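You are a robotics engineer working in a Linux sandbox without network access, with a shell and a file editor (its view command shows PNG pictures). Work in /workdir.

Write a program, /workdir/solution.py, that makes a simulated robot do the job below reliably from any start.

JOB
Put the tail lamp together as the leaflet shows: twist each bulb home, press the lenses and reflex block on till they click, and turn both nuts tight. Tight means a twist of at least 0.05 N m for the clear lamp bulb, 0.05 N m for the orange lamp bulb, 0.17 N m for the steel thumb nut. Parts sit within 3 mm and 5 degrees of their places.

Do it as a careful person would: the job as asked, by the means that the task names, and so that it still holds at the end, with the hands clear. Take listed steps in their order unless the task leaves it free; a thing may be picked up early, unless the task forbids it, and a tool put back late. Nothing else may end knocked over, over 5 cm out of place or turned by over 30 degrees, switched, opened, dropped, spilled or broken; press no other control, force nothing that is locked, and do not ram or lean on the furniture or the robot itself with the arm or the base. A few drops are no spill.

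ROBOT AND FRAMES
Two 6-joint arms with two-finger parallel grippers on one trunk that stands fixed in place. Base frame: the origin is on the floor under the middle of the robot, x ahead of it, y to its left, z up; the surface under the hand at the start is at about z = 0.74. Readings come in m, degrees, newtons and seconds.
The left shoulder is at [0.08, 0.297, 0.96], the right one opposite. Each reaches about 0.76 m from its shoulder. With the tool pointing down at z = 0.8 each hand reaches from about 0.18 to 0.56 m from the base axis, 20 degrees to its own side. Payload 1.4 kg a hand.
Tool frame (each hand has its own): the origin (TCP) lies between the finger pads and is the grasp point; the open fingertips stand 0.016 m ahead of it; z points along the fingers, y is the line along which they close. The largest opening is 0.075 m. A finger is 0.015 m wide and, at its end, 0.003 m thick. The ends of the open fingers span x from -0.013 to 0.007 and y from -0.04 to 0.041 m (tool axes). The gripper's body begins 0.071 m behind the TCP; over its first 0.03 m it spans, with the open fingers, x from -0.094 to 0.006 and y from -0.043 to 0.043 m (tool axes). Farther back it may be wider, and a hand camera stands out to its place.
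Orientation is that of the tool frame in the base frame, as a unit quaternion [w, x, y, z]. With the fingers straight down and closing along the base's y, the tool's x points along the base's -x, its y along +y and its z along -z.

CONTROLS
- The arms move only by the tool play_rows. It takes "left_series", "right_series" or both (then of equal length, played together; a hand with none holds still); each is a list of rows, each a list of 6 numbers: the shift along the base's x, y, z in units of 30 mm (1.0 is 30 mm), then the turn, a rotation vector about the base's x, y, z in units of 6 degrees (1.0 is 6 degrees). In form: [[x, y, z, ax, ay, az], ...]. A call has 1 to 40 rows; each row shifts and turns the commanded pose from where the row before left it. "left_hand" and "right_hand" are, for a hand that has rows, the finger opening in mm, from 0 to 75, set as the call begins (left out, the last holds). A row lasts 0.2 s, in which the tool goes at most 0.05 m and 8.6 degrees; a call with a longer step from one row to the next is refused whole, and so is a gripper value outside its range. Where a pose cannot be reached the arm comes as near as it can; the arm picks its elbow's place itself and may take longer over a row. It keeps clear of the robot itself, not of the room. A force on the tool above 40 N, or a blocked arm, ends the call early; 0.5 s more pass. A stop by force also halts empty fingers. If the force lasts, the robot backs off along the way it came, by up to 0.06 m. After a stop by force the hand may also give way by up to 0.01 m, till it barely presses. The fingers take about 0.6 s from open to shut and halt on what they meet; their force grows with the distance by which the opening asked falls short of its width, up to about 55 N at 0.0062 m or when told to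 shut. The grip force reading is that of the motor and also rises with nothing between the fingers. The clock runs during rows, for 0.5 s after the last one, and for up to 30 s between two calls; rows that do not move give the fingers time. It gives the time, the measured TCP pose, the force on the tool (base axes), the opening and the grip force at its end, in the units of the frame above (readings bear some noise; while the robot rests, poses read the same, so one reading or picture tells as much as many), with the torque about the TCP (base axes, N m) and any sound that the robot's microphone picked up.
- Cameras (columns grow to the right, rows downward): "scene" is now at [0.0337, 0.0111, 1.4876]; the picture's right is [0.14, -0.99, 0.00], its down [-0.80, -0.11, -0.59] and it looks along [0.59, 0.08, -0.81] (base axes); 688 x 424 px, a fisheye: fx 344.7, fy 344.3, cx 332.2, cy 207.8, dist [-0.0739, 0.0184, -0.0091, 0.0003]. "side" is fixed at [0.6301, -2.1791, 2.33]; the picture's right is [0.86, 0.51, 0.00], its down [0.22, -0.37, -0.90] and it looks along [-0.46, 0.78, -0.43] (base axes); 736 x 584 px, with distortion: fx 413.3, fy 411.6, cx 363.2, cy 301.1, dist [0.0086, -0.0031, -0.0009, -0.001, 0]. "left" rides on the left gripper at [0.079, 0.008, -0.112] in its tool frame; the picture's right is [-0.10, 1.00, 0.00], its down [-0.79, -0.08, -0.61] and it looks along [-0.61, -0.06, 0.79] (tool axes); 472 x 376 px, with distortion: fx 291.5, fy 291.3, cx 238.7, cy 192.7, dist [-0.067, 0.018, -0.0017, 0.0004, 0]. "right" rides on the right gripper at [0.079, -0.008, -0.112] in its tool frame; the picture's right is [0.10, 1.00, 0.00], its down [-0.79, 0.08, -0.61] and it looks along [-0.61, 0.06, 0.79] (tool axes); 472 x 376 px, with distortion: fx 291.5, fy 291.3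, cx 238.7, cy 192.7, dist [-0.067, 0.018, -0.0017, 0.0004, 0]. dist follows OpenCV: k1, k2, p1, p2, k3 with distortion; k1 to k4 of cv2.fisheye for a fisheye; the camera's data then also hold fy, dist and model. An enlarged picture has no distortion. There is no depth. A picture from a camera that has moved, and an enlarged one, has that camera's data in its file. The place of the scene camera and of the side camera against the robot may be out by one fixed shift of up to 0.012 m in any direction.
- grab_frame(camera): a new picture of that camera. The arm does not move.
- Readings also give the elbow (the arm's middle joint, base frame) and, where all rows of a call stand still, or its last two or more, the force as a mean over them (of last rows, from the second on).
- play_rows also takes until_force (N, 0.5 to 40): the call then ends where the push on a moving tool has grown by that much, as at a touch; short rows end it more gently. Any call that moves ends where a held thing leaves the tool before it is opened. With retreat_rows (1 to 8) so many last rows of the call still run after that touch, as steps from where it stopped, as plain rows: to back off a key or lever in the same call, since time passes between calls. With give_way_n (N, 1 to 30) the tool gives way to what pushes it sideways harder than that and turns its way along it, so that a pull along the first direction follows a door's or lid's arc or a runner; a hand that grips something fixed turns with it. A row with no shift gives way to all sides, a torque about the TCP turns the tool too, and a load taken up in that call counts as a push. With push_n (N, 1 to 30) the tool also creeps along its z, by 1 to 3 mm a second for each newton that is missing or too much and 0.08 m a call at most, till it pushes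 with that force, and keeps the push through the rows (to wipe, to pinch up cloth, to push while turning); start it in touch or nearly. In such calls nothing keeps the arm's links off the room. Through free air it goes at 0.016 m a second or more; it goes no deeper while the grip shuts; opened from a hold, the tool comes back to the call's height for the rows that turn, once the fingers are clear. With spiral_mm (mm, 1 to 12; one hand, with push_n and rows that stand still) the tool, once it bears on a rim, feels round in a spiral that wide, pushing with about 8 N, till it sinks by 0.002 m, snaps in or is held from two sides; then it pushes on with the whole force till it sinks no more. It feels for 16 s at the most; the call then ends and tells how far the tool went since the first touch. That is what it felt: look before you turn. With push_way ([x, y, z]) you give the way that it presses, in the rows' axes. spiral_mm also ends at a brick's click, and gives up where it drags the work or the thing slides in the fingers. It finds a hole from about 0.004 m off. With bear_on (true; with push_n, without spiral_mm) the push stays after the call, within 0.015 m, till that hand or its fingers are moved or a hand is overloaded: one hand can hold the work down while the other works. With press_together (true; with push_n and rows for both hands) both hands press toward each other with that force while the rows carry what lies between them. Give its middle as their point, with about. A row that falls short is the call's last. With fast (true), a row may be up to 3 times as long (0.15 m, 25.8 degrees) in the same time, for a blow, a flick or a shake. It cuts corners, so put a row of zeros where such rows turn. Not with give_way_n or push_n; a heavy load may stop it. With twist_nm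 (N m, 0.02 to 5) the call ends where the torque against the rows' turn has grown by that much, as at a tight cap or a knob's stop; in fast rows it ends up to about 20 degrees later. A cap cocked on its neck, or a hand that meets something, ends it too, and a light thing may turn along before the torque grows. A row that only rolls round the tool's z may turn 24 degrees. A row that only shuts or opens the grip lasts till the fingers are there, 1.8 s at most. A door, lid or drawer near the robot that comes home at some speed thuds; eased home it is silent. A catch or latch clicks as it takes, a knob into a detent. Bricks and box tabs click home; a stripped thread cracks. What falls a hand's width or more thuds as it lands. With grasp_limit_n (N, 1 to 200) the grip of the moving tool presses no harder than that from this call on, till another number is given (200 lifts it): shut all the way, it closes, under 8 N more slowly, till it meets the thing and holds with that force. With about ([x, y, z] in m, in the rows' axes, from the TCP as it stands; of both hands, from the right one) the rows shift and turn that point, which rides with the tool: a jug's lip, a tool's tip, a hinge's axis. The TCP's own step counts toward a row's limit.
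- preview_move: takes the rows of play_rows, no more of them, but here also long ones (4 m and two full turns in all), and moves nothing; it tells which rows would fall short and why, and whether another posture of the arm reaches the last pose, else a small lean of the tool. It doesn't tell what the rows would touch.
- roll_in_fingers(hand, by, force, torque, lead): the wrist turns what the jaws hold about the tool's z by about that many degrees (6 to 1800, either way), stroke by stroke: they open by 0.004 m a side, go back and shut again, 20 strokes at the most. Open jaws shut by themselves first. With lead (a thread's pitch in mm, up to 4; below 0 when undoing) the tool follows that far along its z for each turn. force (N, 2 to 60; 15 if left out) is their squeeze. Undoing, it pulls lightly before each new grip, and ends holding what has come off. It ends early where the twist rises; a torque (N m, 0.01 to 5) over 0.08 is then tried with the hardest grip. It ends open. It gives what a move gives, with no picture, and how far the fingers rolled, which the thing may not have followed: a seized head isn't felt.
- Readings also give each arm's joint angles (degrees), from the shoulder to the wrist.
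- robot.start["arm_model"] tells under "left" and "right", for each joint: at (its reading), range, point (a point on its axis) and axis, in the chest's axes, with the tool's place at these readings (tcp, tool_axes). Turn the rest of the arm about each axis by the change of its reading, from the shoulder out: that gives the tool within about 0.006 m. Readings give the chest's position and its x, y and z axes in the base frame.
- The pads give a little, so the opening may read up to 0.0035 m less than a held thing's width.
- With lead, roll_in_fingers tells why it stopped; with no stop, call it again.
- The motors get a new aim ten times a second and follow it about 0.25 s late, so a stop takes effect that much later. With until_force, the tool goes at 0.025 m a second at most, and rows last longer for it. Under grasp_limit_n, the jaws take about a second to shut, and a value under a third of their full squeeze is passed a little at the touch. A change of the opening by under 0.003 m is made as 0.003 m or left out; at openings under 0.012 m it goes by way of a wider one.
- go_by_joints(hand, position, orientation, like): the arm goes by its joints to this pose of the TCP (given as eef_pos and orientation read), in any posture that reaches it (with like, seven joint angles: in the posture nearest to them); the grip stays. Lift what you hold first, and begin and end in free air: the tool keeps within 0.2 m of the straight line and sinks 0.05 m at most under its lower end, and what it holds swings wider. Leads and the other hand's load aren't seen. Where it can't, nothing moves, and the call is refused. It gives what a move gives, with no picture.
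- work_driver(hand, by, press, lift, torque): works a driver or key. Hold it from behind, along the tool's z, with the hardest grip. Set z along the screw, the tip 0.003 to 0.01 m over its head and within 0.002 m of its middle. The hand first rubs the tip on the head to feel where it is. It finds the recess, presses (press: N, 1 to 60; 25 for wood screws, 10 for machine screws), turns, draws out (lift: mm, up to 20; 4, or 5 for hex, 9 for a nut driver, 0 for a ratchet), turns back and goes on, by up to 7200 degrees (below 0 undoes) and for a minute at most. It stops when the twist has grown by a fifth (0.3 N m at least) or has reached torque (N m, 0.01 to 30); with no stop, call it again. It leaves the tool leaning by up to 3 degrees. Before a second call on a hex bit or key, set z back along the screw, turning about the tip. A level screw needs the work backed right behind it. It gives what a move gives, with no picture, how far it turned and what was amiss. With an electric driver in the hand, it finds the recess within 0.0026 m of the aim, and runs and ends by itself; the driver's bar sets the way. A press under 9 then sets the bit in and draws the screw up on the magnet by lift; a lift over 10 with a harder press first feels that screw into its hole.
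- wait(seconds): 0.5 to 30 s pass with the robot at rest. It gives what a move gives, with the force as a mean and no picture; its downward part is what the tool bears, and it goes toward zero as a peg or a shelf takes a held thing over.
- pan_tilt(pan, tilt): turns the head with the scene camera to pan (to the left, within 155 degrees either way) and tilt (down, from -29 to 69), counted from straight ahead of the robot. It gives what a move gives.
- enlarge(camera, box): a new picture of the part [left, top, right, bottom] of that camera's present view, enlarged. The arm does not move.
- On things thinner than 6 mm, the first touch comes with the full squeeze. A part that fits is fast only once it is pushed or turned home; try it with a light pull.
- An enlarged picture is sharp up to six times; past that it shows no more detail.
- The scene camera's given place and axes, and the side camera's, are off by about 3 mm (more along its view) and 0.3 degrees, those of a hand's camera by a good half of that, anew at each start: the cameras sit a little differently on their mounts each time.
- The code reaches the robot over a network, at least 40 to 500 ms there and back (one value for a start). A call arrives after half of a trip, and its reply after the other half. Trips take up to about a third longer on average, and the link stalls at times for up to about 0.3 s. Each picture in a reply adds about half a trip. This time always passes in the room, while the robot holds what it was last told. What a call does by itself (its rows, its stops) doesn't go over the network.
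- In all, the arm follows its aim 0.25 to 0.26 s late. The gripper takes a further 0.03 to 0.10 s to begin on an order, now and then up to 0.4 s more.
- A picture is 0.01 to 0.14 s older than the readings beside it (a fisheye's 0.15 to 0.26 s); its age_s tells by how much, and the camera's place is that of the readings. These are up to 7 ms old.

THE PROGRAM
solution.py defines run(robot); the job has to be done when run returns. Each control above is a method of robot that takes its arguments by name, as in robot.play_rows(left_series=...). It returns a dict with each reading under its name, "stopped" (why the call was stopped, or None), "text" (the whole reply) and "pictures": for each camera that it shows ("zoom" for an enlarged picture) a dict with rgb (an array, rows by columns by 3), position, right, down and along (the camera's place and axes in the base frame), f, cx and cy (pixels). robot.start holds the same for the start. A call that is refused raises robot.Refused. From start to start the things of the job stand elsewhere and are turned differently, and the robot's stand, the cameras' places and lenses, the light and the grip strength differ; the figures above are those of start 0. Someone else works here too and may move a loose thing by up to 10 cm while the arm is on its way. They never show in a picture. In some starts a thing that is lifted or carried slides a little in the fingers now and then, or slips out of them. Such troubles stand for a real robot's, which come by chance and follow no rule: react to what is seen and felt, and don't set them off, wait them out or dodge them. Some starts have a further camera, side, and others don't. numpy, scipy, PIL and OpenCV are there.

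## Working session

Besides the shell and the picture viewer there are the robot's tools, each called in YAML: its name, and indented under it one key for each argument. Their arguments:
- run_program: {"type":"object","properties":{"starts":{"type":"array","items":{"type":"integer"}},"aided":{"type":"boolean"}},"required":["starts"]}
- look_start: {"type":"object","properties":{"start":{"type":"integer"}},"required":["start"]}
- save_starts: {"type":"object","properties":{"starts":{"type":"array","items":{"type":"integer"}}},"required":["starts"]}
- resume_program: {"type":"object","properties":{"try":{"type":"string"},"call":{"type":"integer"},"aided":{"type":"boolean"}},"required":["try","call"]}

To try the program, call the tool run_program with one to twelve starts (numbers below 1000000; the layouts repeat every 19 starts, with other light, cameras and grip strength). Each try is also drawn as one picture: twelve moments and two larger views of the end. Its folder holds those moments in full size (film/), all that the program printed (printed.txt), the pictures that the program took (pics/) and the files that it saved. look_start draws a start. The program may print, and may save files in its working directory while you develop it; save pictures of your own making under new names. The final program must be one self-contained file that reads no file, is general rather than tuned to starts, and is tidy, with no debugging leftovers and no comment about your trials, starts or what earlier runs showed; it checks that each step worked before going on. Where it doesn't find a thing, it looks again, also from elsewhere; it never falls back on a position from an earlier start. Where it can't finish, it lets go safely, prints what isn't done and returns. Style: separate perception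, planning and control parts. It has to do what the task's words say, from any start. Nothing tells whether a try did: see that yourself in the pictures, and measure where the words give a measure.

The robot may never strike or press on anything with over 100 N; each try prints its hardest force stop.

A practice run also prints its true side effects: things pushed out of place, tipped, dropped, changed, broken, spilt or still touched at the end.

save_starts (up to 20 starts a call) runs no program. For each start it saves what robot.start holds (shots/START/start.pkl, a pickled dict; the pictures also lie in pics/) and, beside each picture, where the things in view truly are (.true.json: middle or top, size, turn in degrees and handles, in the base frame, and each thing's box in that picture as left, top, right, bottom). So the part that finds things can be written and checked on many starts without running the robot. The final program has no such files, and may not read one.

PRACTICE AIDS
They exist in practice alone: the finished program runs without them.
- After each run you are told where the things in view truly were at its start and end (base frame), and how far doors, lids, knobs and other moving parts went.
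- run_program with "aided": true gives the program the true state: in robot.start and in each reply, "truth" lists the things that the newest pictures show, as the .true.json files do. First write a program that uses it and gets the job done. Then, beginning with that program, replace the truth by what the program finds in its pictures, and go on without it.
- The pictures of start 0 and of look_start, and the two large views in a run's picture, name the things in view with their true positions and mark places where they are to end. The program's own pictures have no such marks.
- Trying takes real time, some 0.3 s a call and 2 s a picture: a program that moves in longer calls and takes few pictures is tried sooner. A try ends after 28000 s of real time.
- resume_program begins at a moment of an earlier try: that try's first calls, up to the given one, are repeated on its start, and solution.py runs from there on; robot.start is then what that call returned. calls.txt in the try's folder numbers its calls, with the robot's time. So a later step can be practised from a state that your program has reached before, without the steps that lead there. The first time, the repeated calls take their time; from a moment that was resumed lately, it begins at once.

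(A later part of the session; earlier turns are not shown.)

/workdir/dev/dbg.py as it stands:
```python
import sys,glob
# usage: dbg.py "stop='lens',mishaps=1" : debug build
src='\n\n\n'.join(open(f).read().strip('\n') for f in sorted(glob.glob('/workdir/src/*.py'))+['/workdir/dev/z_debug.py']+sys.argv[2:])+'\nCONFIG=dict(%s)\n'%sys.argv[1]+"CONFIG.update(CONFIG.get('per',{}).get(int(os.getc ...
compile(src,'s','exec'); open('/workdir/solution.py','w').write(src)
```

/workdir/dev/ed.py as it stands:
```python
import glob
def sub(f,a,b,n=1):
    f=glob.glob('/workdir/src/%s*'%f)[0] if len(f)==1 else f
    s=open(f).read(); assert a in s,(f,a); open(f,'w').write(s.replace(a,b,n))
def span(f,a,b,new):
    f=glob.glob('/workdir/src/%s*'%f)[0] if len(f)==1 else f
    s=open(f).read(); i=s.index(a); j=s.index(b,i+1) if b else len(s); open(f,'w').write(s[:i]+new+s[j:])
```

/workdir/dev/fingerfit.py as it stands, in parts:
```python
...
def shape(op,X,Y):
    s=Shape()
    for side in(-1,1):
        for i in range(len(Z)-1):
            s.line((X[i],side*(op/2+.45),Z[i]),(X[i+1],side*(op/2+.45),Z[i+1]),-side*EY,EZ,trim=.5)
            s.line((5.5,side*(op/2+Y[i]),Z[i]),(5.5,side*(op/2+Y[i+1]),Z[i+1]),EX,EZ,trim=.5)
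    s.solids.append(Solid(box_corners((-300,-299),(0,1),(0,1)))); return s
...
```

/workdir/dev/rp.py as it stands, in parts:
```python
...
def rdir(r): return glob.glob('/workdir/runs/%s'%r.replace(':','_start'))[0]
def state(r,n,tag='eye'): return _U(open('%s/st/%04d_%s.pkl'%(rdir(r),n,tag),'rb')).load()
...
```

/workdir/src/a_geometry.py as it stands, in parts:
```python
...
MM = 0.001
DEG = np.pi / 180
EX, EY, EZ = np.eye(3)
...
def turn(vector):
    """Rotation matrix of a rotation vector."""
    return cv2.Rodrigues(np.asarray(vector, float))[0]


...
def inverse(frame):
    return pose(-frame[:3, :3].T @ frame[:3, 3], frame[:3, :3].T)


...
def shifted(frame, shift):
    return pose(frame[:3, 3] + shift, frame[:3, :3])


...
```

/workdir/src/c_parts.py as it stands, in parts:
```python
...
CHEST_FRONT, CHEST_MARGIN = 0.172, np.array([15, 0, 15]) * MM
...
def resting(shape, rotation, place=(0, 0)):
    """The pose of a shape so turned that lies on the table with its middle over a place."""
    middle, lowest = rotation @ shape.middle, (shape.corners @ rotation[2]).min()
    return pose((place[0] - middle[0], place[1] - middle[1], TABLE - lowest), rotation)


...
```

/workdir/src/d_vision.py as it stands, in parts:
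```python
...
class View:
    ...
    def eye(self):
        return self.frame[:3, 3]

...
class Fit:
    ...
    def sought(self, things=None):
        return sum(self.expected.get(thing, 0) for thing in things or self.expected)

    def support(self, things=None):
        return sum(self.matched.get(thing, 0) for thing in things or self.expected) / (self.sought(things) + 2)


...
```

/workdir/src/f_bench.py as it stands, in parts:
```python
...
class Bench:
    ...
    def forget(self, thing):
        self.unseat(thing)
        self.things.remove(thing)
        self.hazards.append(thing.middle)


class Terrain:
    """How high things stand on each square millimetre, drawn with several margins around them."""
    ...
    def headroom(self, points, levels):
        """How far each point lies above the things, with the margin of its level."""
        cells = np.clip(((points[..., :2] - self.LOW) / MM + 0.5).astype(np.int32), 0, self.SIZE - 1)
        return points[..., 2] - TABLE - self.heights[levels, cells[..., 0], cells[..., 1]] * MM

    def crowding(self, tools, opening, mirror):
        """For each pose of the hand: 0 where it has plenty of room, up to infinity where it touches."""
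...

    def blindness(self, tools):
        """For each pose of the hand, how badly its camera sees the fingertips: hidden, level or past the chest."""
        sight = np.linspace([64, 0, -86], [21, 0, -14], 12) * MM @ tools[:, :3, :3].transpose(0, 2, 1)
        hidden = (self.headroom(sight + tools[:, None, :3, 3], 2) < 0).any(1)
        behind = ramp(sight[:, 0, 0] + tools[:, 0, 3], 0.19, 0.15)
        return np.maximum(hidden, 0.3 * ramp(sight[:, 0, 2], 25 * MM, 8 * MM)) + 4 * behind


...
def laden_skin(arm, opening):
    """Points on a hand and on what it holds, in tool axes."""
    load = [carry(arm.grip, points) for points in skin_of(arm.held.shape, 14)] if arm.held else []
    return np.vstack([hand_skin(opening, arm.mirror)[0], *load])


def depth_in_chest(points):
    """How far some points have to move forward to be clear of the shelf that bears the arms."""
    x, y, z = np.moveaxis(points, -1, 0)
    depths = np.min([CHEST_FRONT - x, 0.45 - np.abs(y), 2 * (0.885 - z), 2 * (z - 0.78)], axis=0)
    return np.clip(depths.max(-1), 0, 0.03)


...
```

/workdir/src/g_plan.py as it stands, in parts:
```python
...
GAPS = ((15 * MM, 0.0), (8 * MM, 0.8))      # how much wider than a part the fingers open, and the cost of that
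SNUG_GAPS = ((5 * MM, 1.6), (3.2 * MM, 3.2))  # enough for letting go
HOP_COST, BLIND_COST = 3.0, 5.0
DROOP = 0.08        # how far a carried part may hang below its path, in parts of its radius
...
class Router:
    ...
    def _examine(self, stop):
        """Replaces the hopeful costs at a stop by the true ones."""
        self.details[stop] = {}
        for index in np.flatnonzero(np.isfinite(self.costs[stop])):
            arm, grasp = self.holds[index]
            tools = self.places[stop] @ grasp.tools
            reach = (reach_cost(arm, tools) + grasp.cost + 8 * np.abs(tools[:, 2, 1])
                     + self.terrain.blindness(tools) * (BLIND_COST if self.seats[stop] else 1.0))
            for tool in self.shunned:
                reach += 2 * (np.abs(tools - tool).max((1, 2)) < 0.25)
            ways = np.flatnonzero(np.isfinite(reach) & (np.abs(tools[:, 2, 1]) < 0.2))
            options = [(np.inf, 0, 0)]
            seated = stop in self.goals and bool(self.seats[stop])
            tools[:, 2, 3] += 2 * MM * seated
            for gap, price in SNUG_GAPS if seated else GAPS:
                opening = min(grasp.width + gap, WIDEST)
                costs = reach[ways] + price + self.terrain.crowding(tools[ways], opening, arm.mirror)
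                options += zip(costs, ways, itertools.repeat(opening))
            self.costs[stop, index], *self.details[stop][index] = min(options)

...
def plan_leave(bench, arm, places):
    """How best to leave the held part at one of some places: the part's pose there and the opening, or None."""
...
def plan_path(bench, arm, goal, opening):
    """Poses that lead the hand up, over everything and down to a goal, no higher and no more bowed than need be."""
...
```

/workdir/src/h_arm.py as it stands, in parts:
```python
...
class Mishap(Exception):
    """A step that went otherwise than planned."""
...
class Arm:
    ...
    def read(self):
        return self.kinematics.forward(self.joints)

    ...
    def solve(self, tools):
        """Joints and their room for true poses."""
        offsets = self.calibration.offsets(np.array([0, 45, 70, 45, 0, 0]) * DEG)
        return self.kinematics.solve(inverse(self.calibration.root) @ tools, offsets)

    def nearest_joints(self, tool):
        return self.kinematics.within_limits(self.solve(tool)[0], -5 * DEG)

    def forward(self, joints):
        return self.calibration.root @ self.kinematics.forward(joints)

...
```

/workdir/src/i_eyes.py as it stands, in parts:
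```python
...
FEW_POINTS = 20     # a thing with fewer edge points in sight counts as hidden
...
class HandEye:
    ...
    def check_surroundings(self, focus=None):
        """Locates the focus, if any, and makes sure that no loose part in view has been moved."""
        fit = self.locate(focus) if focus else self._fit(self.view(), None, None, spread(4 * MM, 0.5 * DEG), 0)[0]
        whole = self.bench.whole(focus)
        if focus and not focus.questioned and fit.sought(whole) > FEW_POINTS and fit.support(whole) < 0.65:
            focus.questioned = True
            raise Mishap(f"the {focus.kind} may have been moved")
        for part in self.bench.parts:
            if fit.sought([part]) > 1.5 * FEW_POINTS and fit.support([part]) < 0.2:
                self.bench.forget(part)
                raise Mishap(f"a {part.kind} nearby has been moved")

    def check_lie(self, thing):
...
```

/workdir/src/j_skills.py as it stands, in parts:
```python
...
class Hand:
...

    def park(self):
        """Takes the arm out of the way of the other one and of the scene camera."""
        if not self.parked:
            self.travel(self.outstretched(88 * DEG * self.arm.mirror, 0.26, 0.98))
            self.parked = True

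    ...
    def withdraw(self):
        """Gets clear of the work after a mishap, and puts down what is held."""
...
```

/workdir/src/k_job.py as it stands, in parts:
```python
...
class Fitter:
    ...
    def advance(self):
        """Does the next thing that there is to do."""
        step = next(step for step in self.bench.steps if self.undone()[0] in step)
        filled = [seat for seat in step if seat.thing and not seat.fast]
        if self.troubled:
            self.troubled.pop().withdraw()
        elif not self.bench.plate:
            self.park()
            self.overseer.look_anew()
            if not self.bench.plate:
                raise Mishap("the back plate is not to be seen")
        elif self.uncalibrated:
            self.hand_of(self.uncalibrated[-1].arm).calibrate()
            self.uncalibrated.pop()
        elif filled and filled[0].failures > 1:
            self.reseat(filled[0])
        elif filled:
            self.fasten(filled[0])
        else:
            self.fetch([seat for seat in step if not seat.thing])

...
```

```bash
cd /workdir && cat > /tmp/t.py <<'E'
exec(open('/workdir/dev/rp.py').read())
np.set_printoptions(precision=1,suppress=True,linewidth=200)
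f,e,a,k=state('048:220',490); arm=e.arm; bench=f.bench
f0=state('048:220',478,'state') if os.path.exists(rdir('048:220')+'/st/0478_state.pkl') else None
place=resting(arm.held.shape,np.eye(3),(.32,-.02))
print(bench.leaflet.min(0),bench.leaflet.max(0))
for h in (0,15,30,45,60,75):
  place=resting(arm.held.shape,turn(EZ*h*DEG),(.32,-.02))
  pl=plan_leave(bench,arm,[place])
  if pl is None: continue
  goal=shifted(pl[0]@inverse(arm.grip),EZ*.06); opening=arm.opening
  if plan_path(bench,arm,goal,opening) is not None: print(h,'ok'); continue
  terrain, start = Terrain(bench, [arm.held]), arm.tool
  skin, clearance = laden_skin(arm, opening), 6 * MM + (DROOP * arm.held.shape.radius if arm.held else 0)
  for bow, height in itertools.product((0, 0.05, 0.1), min(start[2, 3], goal[2, 3]) + np.arange(0.036, 0.2, 0.048)):
        first, last = (arm.nearest_joints(shifted(end, EZ * max(height - end[2, 3], 0))) for end in (start, goal))
        rows = int(np.linalg.norm((last - first) / (np.array([4, 4, 6, 8, 8, 8]) * DEG))) + 1
        tools = np.array([arm.forward(joints) for joints in np.linspace(first, last, 4 * rows + 1)])
        tools[:, 0, 3] -= bow * np.sin(np.linspace(0, np.pi, len(tools)))
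        points = skin @ tools[:, :3, :3].transpose(0, 2, 1) + tools[:, None, :3, 3]
        hr=terrain.headroom(points, -1); i=np.unravel_index(hr.argmin(),hr.shape)
        print(h,bow,'%.3f'%height,'%.0f'%(hr.min()*1e3),points[i]*1e3,i[0],len(tools),depth_in_chest(points - CHEST_MARGIN).max()*1e3,arm.solve(tools)[1].min()/DEG)
E
python /tmp/t.py | head -40
```

```text
[ 0.7 -0.4] [0.9 0.1]
0 0 0.844 -195 [ 692.2 -370.7  796.3] 2 93 0.0 6.469553307065138
0 0 0.892 -146 [ 692.5 -371.3  844.6] 2 97 0.0 1.4537928624457206
0 0 0.940 -100 [ 689.3 -371.9  891.5] 2 109 0.0 -9.999999396290866
0 0 0.988 -52 [ 686.8 -372.5  939. ] 10 101 0.0 -10.000000000000126
0 0.05 0.844 -195 [ 688.7 -370.7  796.3] 2 93 0.0 6.469553307065138
0 0.05 0.892 -146 [ 689.2 -371.3  844.6] 2 97 0.0 1.4537928624457206
0 0.05 0.940 -100 [ 686.4 -371.9  891.5] 2 109 0.0 -9.999999396290866
0 0.05 0.988 146 [ 453.6 -121.8  962.7] 68 101 0.0 -10.000000000000126
0 0.1 0.844 -195 [ 685.3 -370.7  796.3] 2 93 0.0 6.469553307065138
0 0.1 0.892 -146 [ 686.  -371.3  844.6] 2 97 0.0 1.4537928624457206
0 0.1 0.940 -99 [ 680.2 -366.3  892.4] 3 109 0.0 -9.999999396290866
0 0.1 0.988 144 [ 462.8 -205.2  960.7] 38 101 0.0 -10.000000000000126
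15 ok
30 ok
45 0 0.844 -194 [ 693.8 -372.2  796.5] 2 109 0.0 6.469553307065138
45 0 0.892 -146 [ 694.  -372.8  845. ] 2 113 0.0 1.4537928624457206
45 0 0.940 -99 [ 690.6 -373.3  891.8] 2 129 0.0 -9.999999396290866
45 0 0.988 -49 [ 679.  -359.8  942.5] 11 121 0.0 -10.000000000000126
45 0.05 0.844 -194 [ 690.9 -372.2  796.5] 2 109 0.0 6.469553307065138
45 0.05 0.892 -146 [ 691.2 -372.8  845. ] 2 113 0.0 1.4537928624457206
45 0.05 0.940 -99 [ 688.2 -373.3  891.8] 2 129 0.0 -9.999999396290866
45 0.05 0.988 160 [ 444.4 -121.5  976.7] 77 121 0.0 -10.000000000000126
45 0.1 0.844 -194 [ 688.  -372.2  796.5] 2 109 0.0 6.469553307065138
45 0.1 0.892 -146 [ 688.4 -372.8  845. ] 2 113 0.0 1.4537928624457206
45 0.1 0.940 -99 [ 685.7 -373.3  891.8] 2 129 0.0 -9.999999396290866
45 0.1 0.988 158 [ 453.7 -161.5  975.4] 50 121 0.0 -10.000000000000126
60 0 0.844 -194 [ 693.5 -372.   796.7] 2 105 0.0 6.469553307065138
60 0 0.892 -146 [ 693.8 -372.6  845.1] 2 109 0.0 1.4537928624457206
60 0 0.940 -99 [ 690.4 -372.9  892. ] 2 121 0.0 -9.999999396290866
60 0 0.988 -48 [ 689.4 -375.4  942.8] 11 117 0.0 -10.000000000000126
60 0.05 0.844 -194 [ 690.5 -372.   796.7] 2 105 0.0 6.469553307065138
60 0.05 0.892 -146 [ 690.9 -372.6  845.1] 2 109 0.0 1.4537928624457206
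60 0.05 0.940 -99 [ 687.8 -372.9  892. ] 2 121 0.0 -9.999999396290866
60 0.05 0.988 158 [ 445.8 -119.9  975.1] 77 117 0.0 -10.000000000000126
60 0.1 0.844 -194 [ 687.5 -372.   796.7] 2 105 0.0 6.469553307065138
60 0.1 0.892 -146 [ 688.  -372.6  845.1] 2 109 0.0 1.4537928624457206
60 0.1 0.940 -99 [ 685.2 -372.9  892. ] 2 121 0.0 -9.999999396290866
60 0.1 0.988 158 [ 447.9 -164.3  975.4] 50 117 0.0 -10.000000000000126
75 0 0.844 -194 [ 693.  -371.2  796.7] 2 97 0.0 6.469553307065138
```

```bash
cd /workdir && cat > /tmp/e.py <<'E'
exec(open('/workdir/dev/ed.py').read())
sub('g','bow * np.sin(np.linspace(0, np.pi, len(tools)))','bow * np.sqrt(1 - np.linspace(-1, 1, len(tools)) ** 2)')
sub('i','''            if fit.sought([part]) > 1.5 * FEW_POINTS and fit.support([part]) < 0.2:
                self.bench.forget(part)
                raise Mishap(f"a {part.kind} nearby has been moved")
''','''            if not part.questioned and fit.sought([part]) > 1.5 * FEW_POINTS and fit.support([part]) < 0.2:
                part.questioned = True
                self.bench.hazards.append(part.middle)
                raise Mishap(f"a {part.kind} nearby may have been moved")
''')
sub('f','''    def blindness(self, tools):''','''    def straddling(self, tools, width, mirror):
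        """For each pose of the hand, whether its fingers, shut on a part, could catch on a neighbour as wide."""
        return np.isinf(self.crowding(tools, width - 3 * MM, mirror))

    def blindness(self, tools):''')
sub('g','HOP_COST, BLIND_COST = 3.0, 5.0','HOP_COST, BLIND_COST, STRADDLE_COST = 3.0, 5.0, 12.0')
sub('g','''            tools[:, 2, 3] += 2 * MM * seated
''','''            if seated:
                tools[:, 2, 3] += 2 * MM
                reach[ways] += STRADDLE_COST * self.terrain.straddling(tools[ways], grasp.width, arm.mirror)
''')
sub('g','''    tools[:, 2, 3] += 2 * MM
    for gap, price in GAPS + SNUG_GAPS:''','''    tools[:, 2, 3] += 2 * MM
    reach[best] += STRADDLE_COST * terrain.straddling(tools[best], arm.opening, arm.mirror)
    for gap, price in GAPS + SNUG_GAPS:''')
sub('k','''        if self.troubled:
            self.troubled.pop().withdraw()
''','''        if self.troubled:
            self.recover()
''')
sub('k','''    def park(self):
        for hand in self.hands:
            hand.park()
''','''    def recover(self):
        """Takes a hand away from where something went amiss, and sees how things stand."""
        self.troubled.pop().withdraw()
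        if self.bench.plate and not self.troubled:
            self.take_stock()

    def take_stock(self):
        self.park()
        self.overseer.take_stock()

    def park(self):
        for hand in self.hands:
            hand.park()
''')
sub('k','''        self.park()
        self.overseer.take_stock()
        move =''','''        self.take_stock()
        move =''')
E
python /tmp/e.py; cat dev/lib.py | head -20; timeout 570 dev/pt
```

```text
import os; os.environ['OMP_NUM_THREADS']='1'; os.environ['OPENBLAS_NUM_THREADS']='1'
import glob,pickle,time,sys,json
for f in sorted(glob.glob('/workdir/src/*.py')): exec(compile(open(f).read(),f,'exec'))
np.set_printoptions(precision=1,suppress=True,linewidth=200)
cv2.setNumThreads(1)
def cam_frame(p):
    U,_,V=np.linalg.svd(np.stack([p['right'],p['down'],p['along']],1)); return pose(p['position'],U@V)
def read_pose(r,s):
    w,x,y,z=r[s+'_orientation']; return pose(r[s+'_eef_pos'],Rotation.from_quat([x,y,z,w]).as_matrix())
SETS=[*range(19,37),56]
def load(s): return pickle.load(open(f'/workdir/data/s{s}.pkl','rb'))
def overlay(view,things,screens=(),k=1,colour=(0,255,0),im=None):
    if im is None: im=cv2.resize(np.ascontiguousarray(view.rgb[...,::-1]).astype(np.uint8),None,fx=k,fy=k,interpolation=cv2.INTER_CUBIC if k>1 else cv2.INTER_AREA)
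    o=Outline(view,things,screens)
    for p in (view.project(o.points)[0]+.5)*k-.5: cv2.circle(im,(int(round(p[0])),int(round(p[1]))),0 if k<2 else 1,colour,-1)
    return im
def grid(ims,cols):
    H=max(i.shape[0] for i in ims); W=max(i.shape[1] for i in ims); M=np.zeros((-(-len(ims)//cols)*H,cols*W,3),np.uint8)
    for k,i in enumerate(ims): M[k//cols*H:k//cols*H+i.shape[0],k%cols*W:k%cols*W+i.shape[1]]=i
    return M
```

```bash
cd /workdir && cat /tmp/p1 /tmp/p2; pgrep -fa plan_test
```

```text
0 50s/13 18 |re.... |bu. |bu... |le.t. |le.t. |bl. |ri. |nu.~84.
1 51s/12 20 |re.... |but. |bu... |le.t. |le.t. |bl. |ri. |nu.~88t.
2 61s/14 20 |re.... |but. |bu..t. |le.. |le.t. |bl. |ri. |nu.~80 L50>50t.
3 65s/15 23 |re MOVE-block226 MOVE-plate37.... |bu R50>50t. |bu..t. |le. R45>45(11) |le. R50>50t. |bl. |rit R35>35(6) |nu.~80t.
4 56s/13 19 |re.... |bu L20>10tE. |bu... |le.t. |le.t. |bl. |ri. |nu.~80.
5 48s/10 20 |re.... |bu. |bu.t.t. |le.t. |le.t. |bl. |ri. |nu.~80.
6 41s/11 20 |re.... |bu. |bu.. R-30>50(6) |le.. |le.t. |bl. |ritt. |nu.~92 L50>50t.
7 50s/11 20 |re.... |but. |bu..t. |le.t. |le.t. |bl. |ri. |nu.~84.
8 51s/10 20 |re MOVE-plate37.... |bu. |bu.t.t. |le. R45>45(11) |le.t L55>55(7) |bl. |ri R50>50(9) |nu..~76
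9 50s/10 24 |re MOVE-lens94 MOVE-nut269 MOVE-block121 MOVE-plate37... L50>50(6) |bu R10>0tE. |bu..t. |le. R55>55(13) |le.t L55>55(7) |bl. |rit. |nu.~76.
10 113s/23 25 |rett MOVE-plate220.... |bu. |bu..t. |le.t. |le R65>65t. R68>68t. |bl DRAG60t L15>15(10) |rit. |nu.~48.
11 111s/22 19 |re.... |but. |bu.. R0>10tE. |le.t. |le.. |bl R35>35(7) |ri. |nu..
12 57s/13 21 |re.... |but. |bu..t. |le.t. |le.t. |bl. |ri. |nu.~80t.
13 62s/12 18 |re...t. |bu R35>-45(6) |bu.. DRAG8 DRAG8 L50>0tE. |le.. |le.. |bl R35>35(6) |ri. |nu..~80
14 46s/10 19 |re...t. |but. |bu. R35>-45(7)t. |le.. |le. R40>40(6) |bl R45>45(10) |ri. |nu..~84
15 70s/15 19 |re.... |bu. |bu.t.t. |le.. |le.. |blt. |ri. |nu..
16 54s/11 23 |re MOVE-lens177 MOVE-plate37.... |but. |bu. R30>-50(8) L20>0tE. |le. R55>55(11) |le.t L45>45(6) |bl. |rit. |nu.~76t.
```

```bash
cd /workdir && python dev/dbg.py "mishaps=14,real=14000" && df -h /workdir | tail -1
```

```text
/dev/vda        252G   16G   66G  20% /
```

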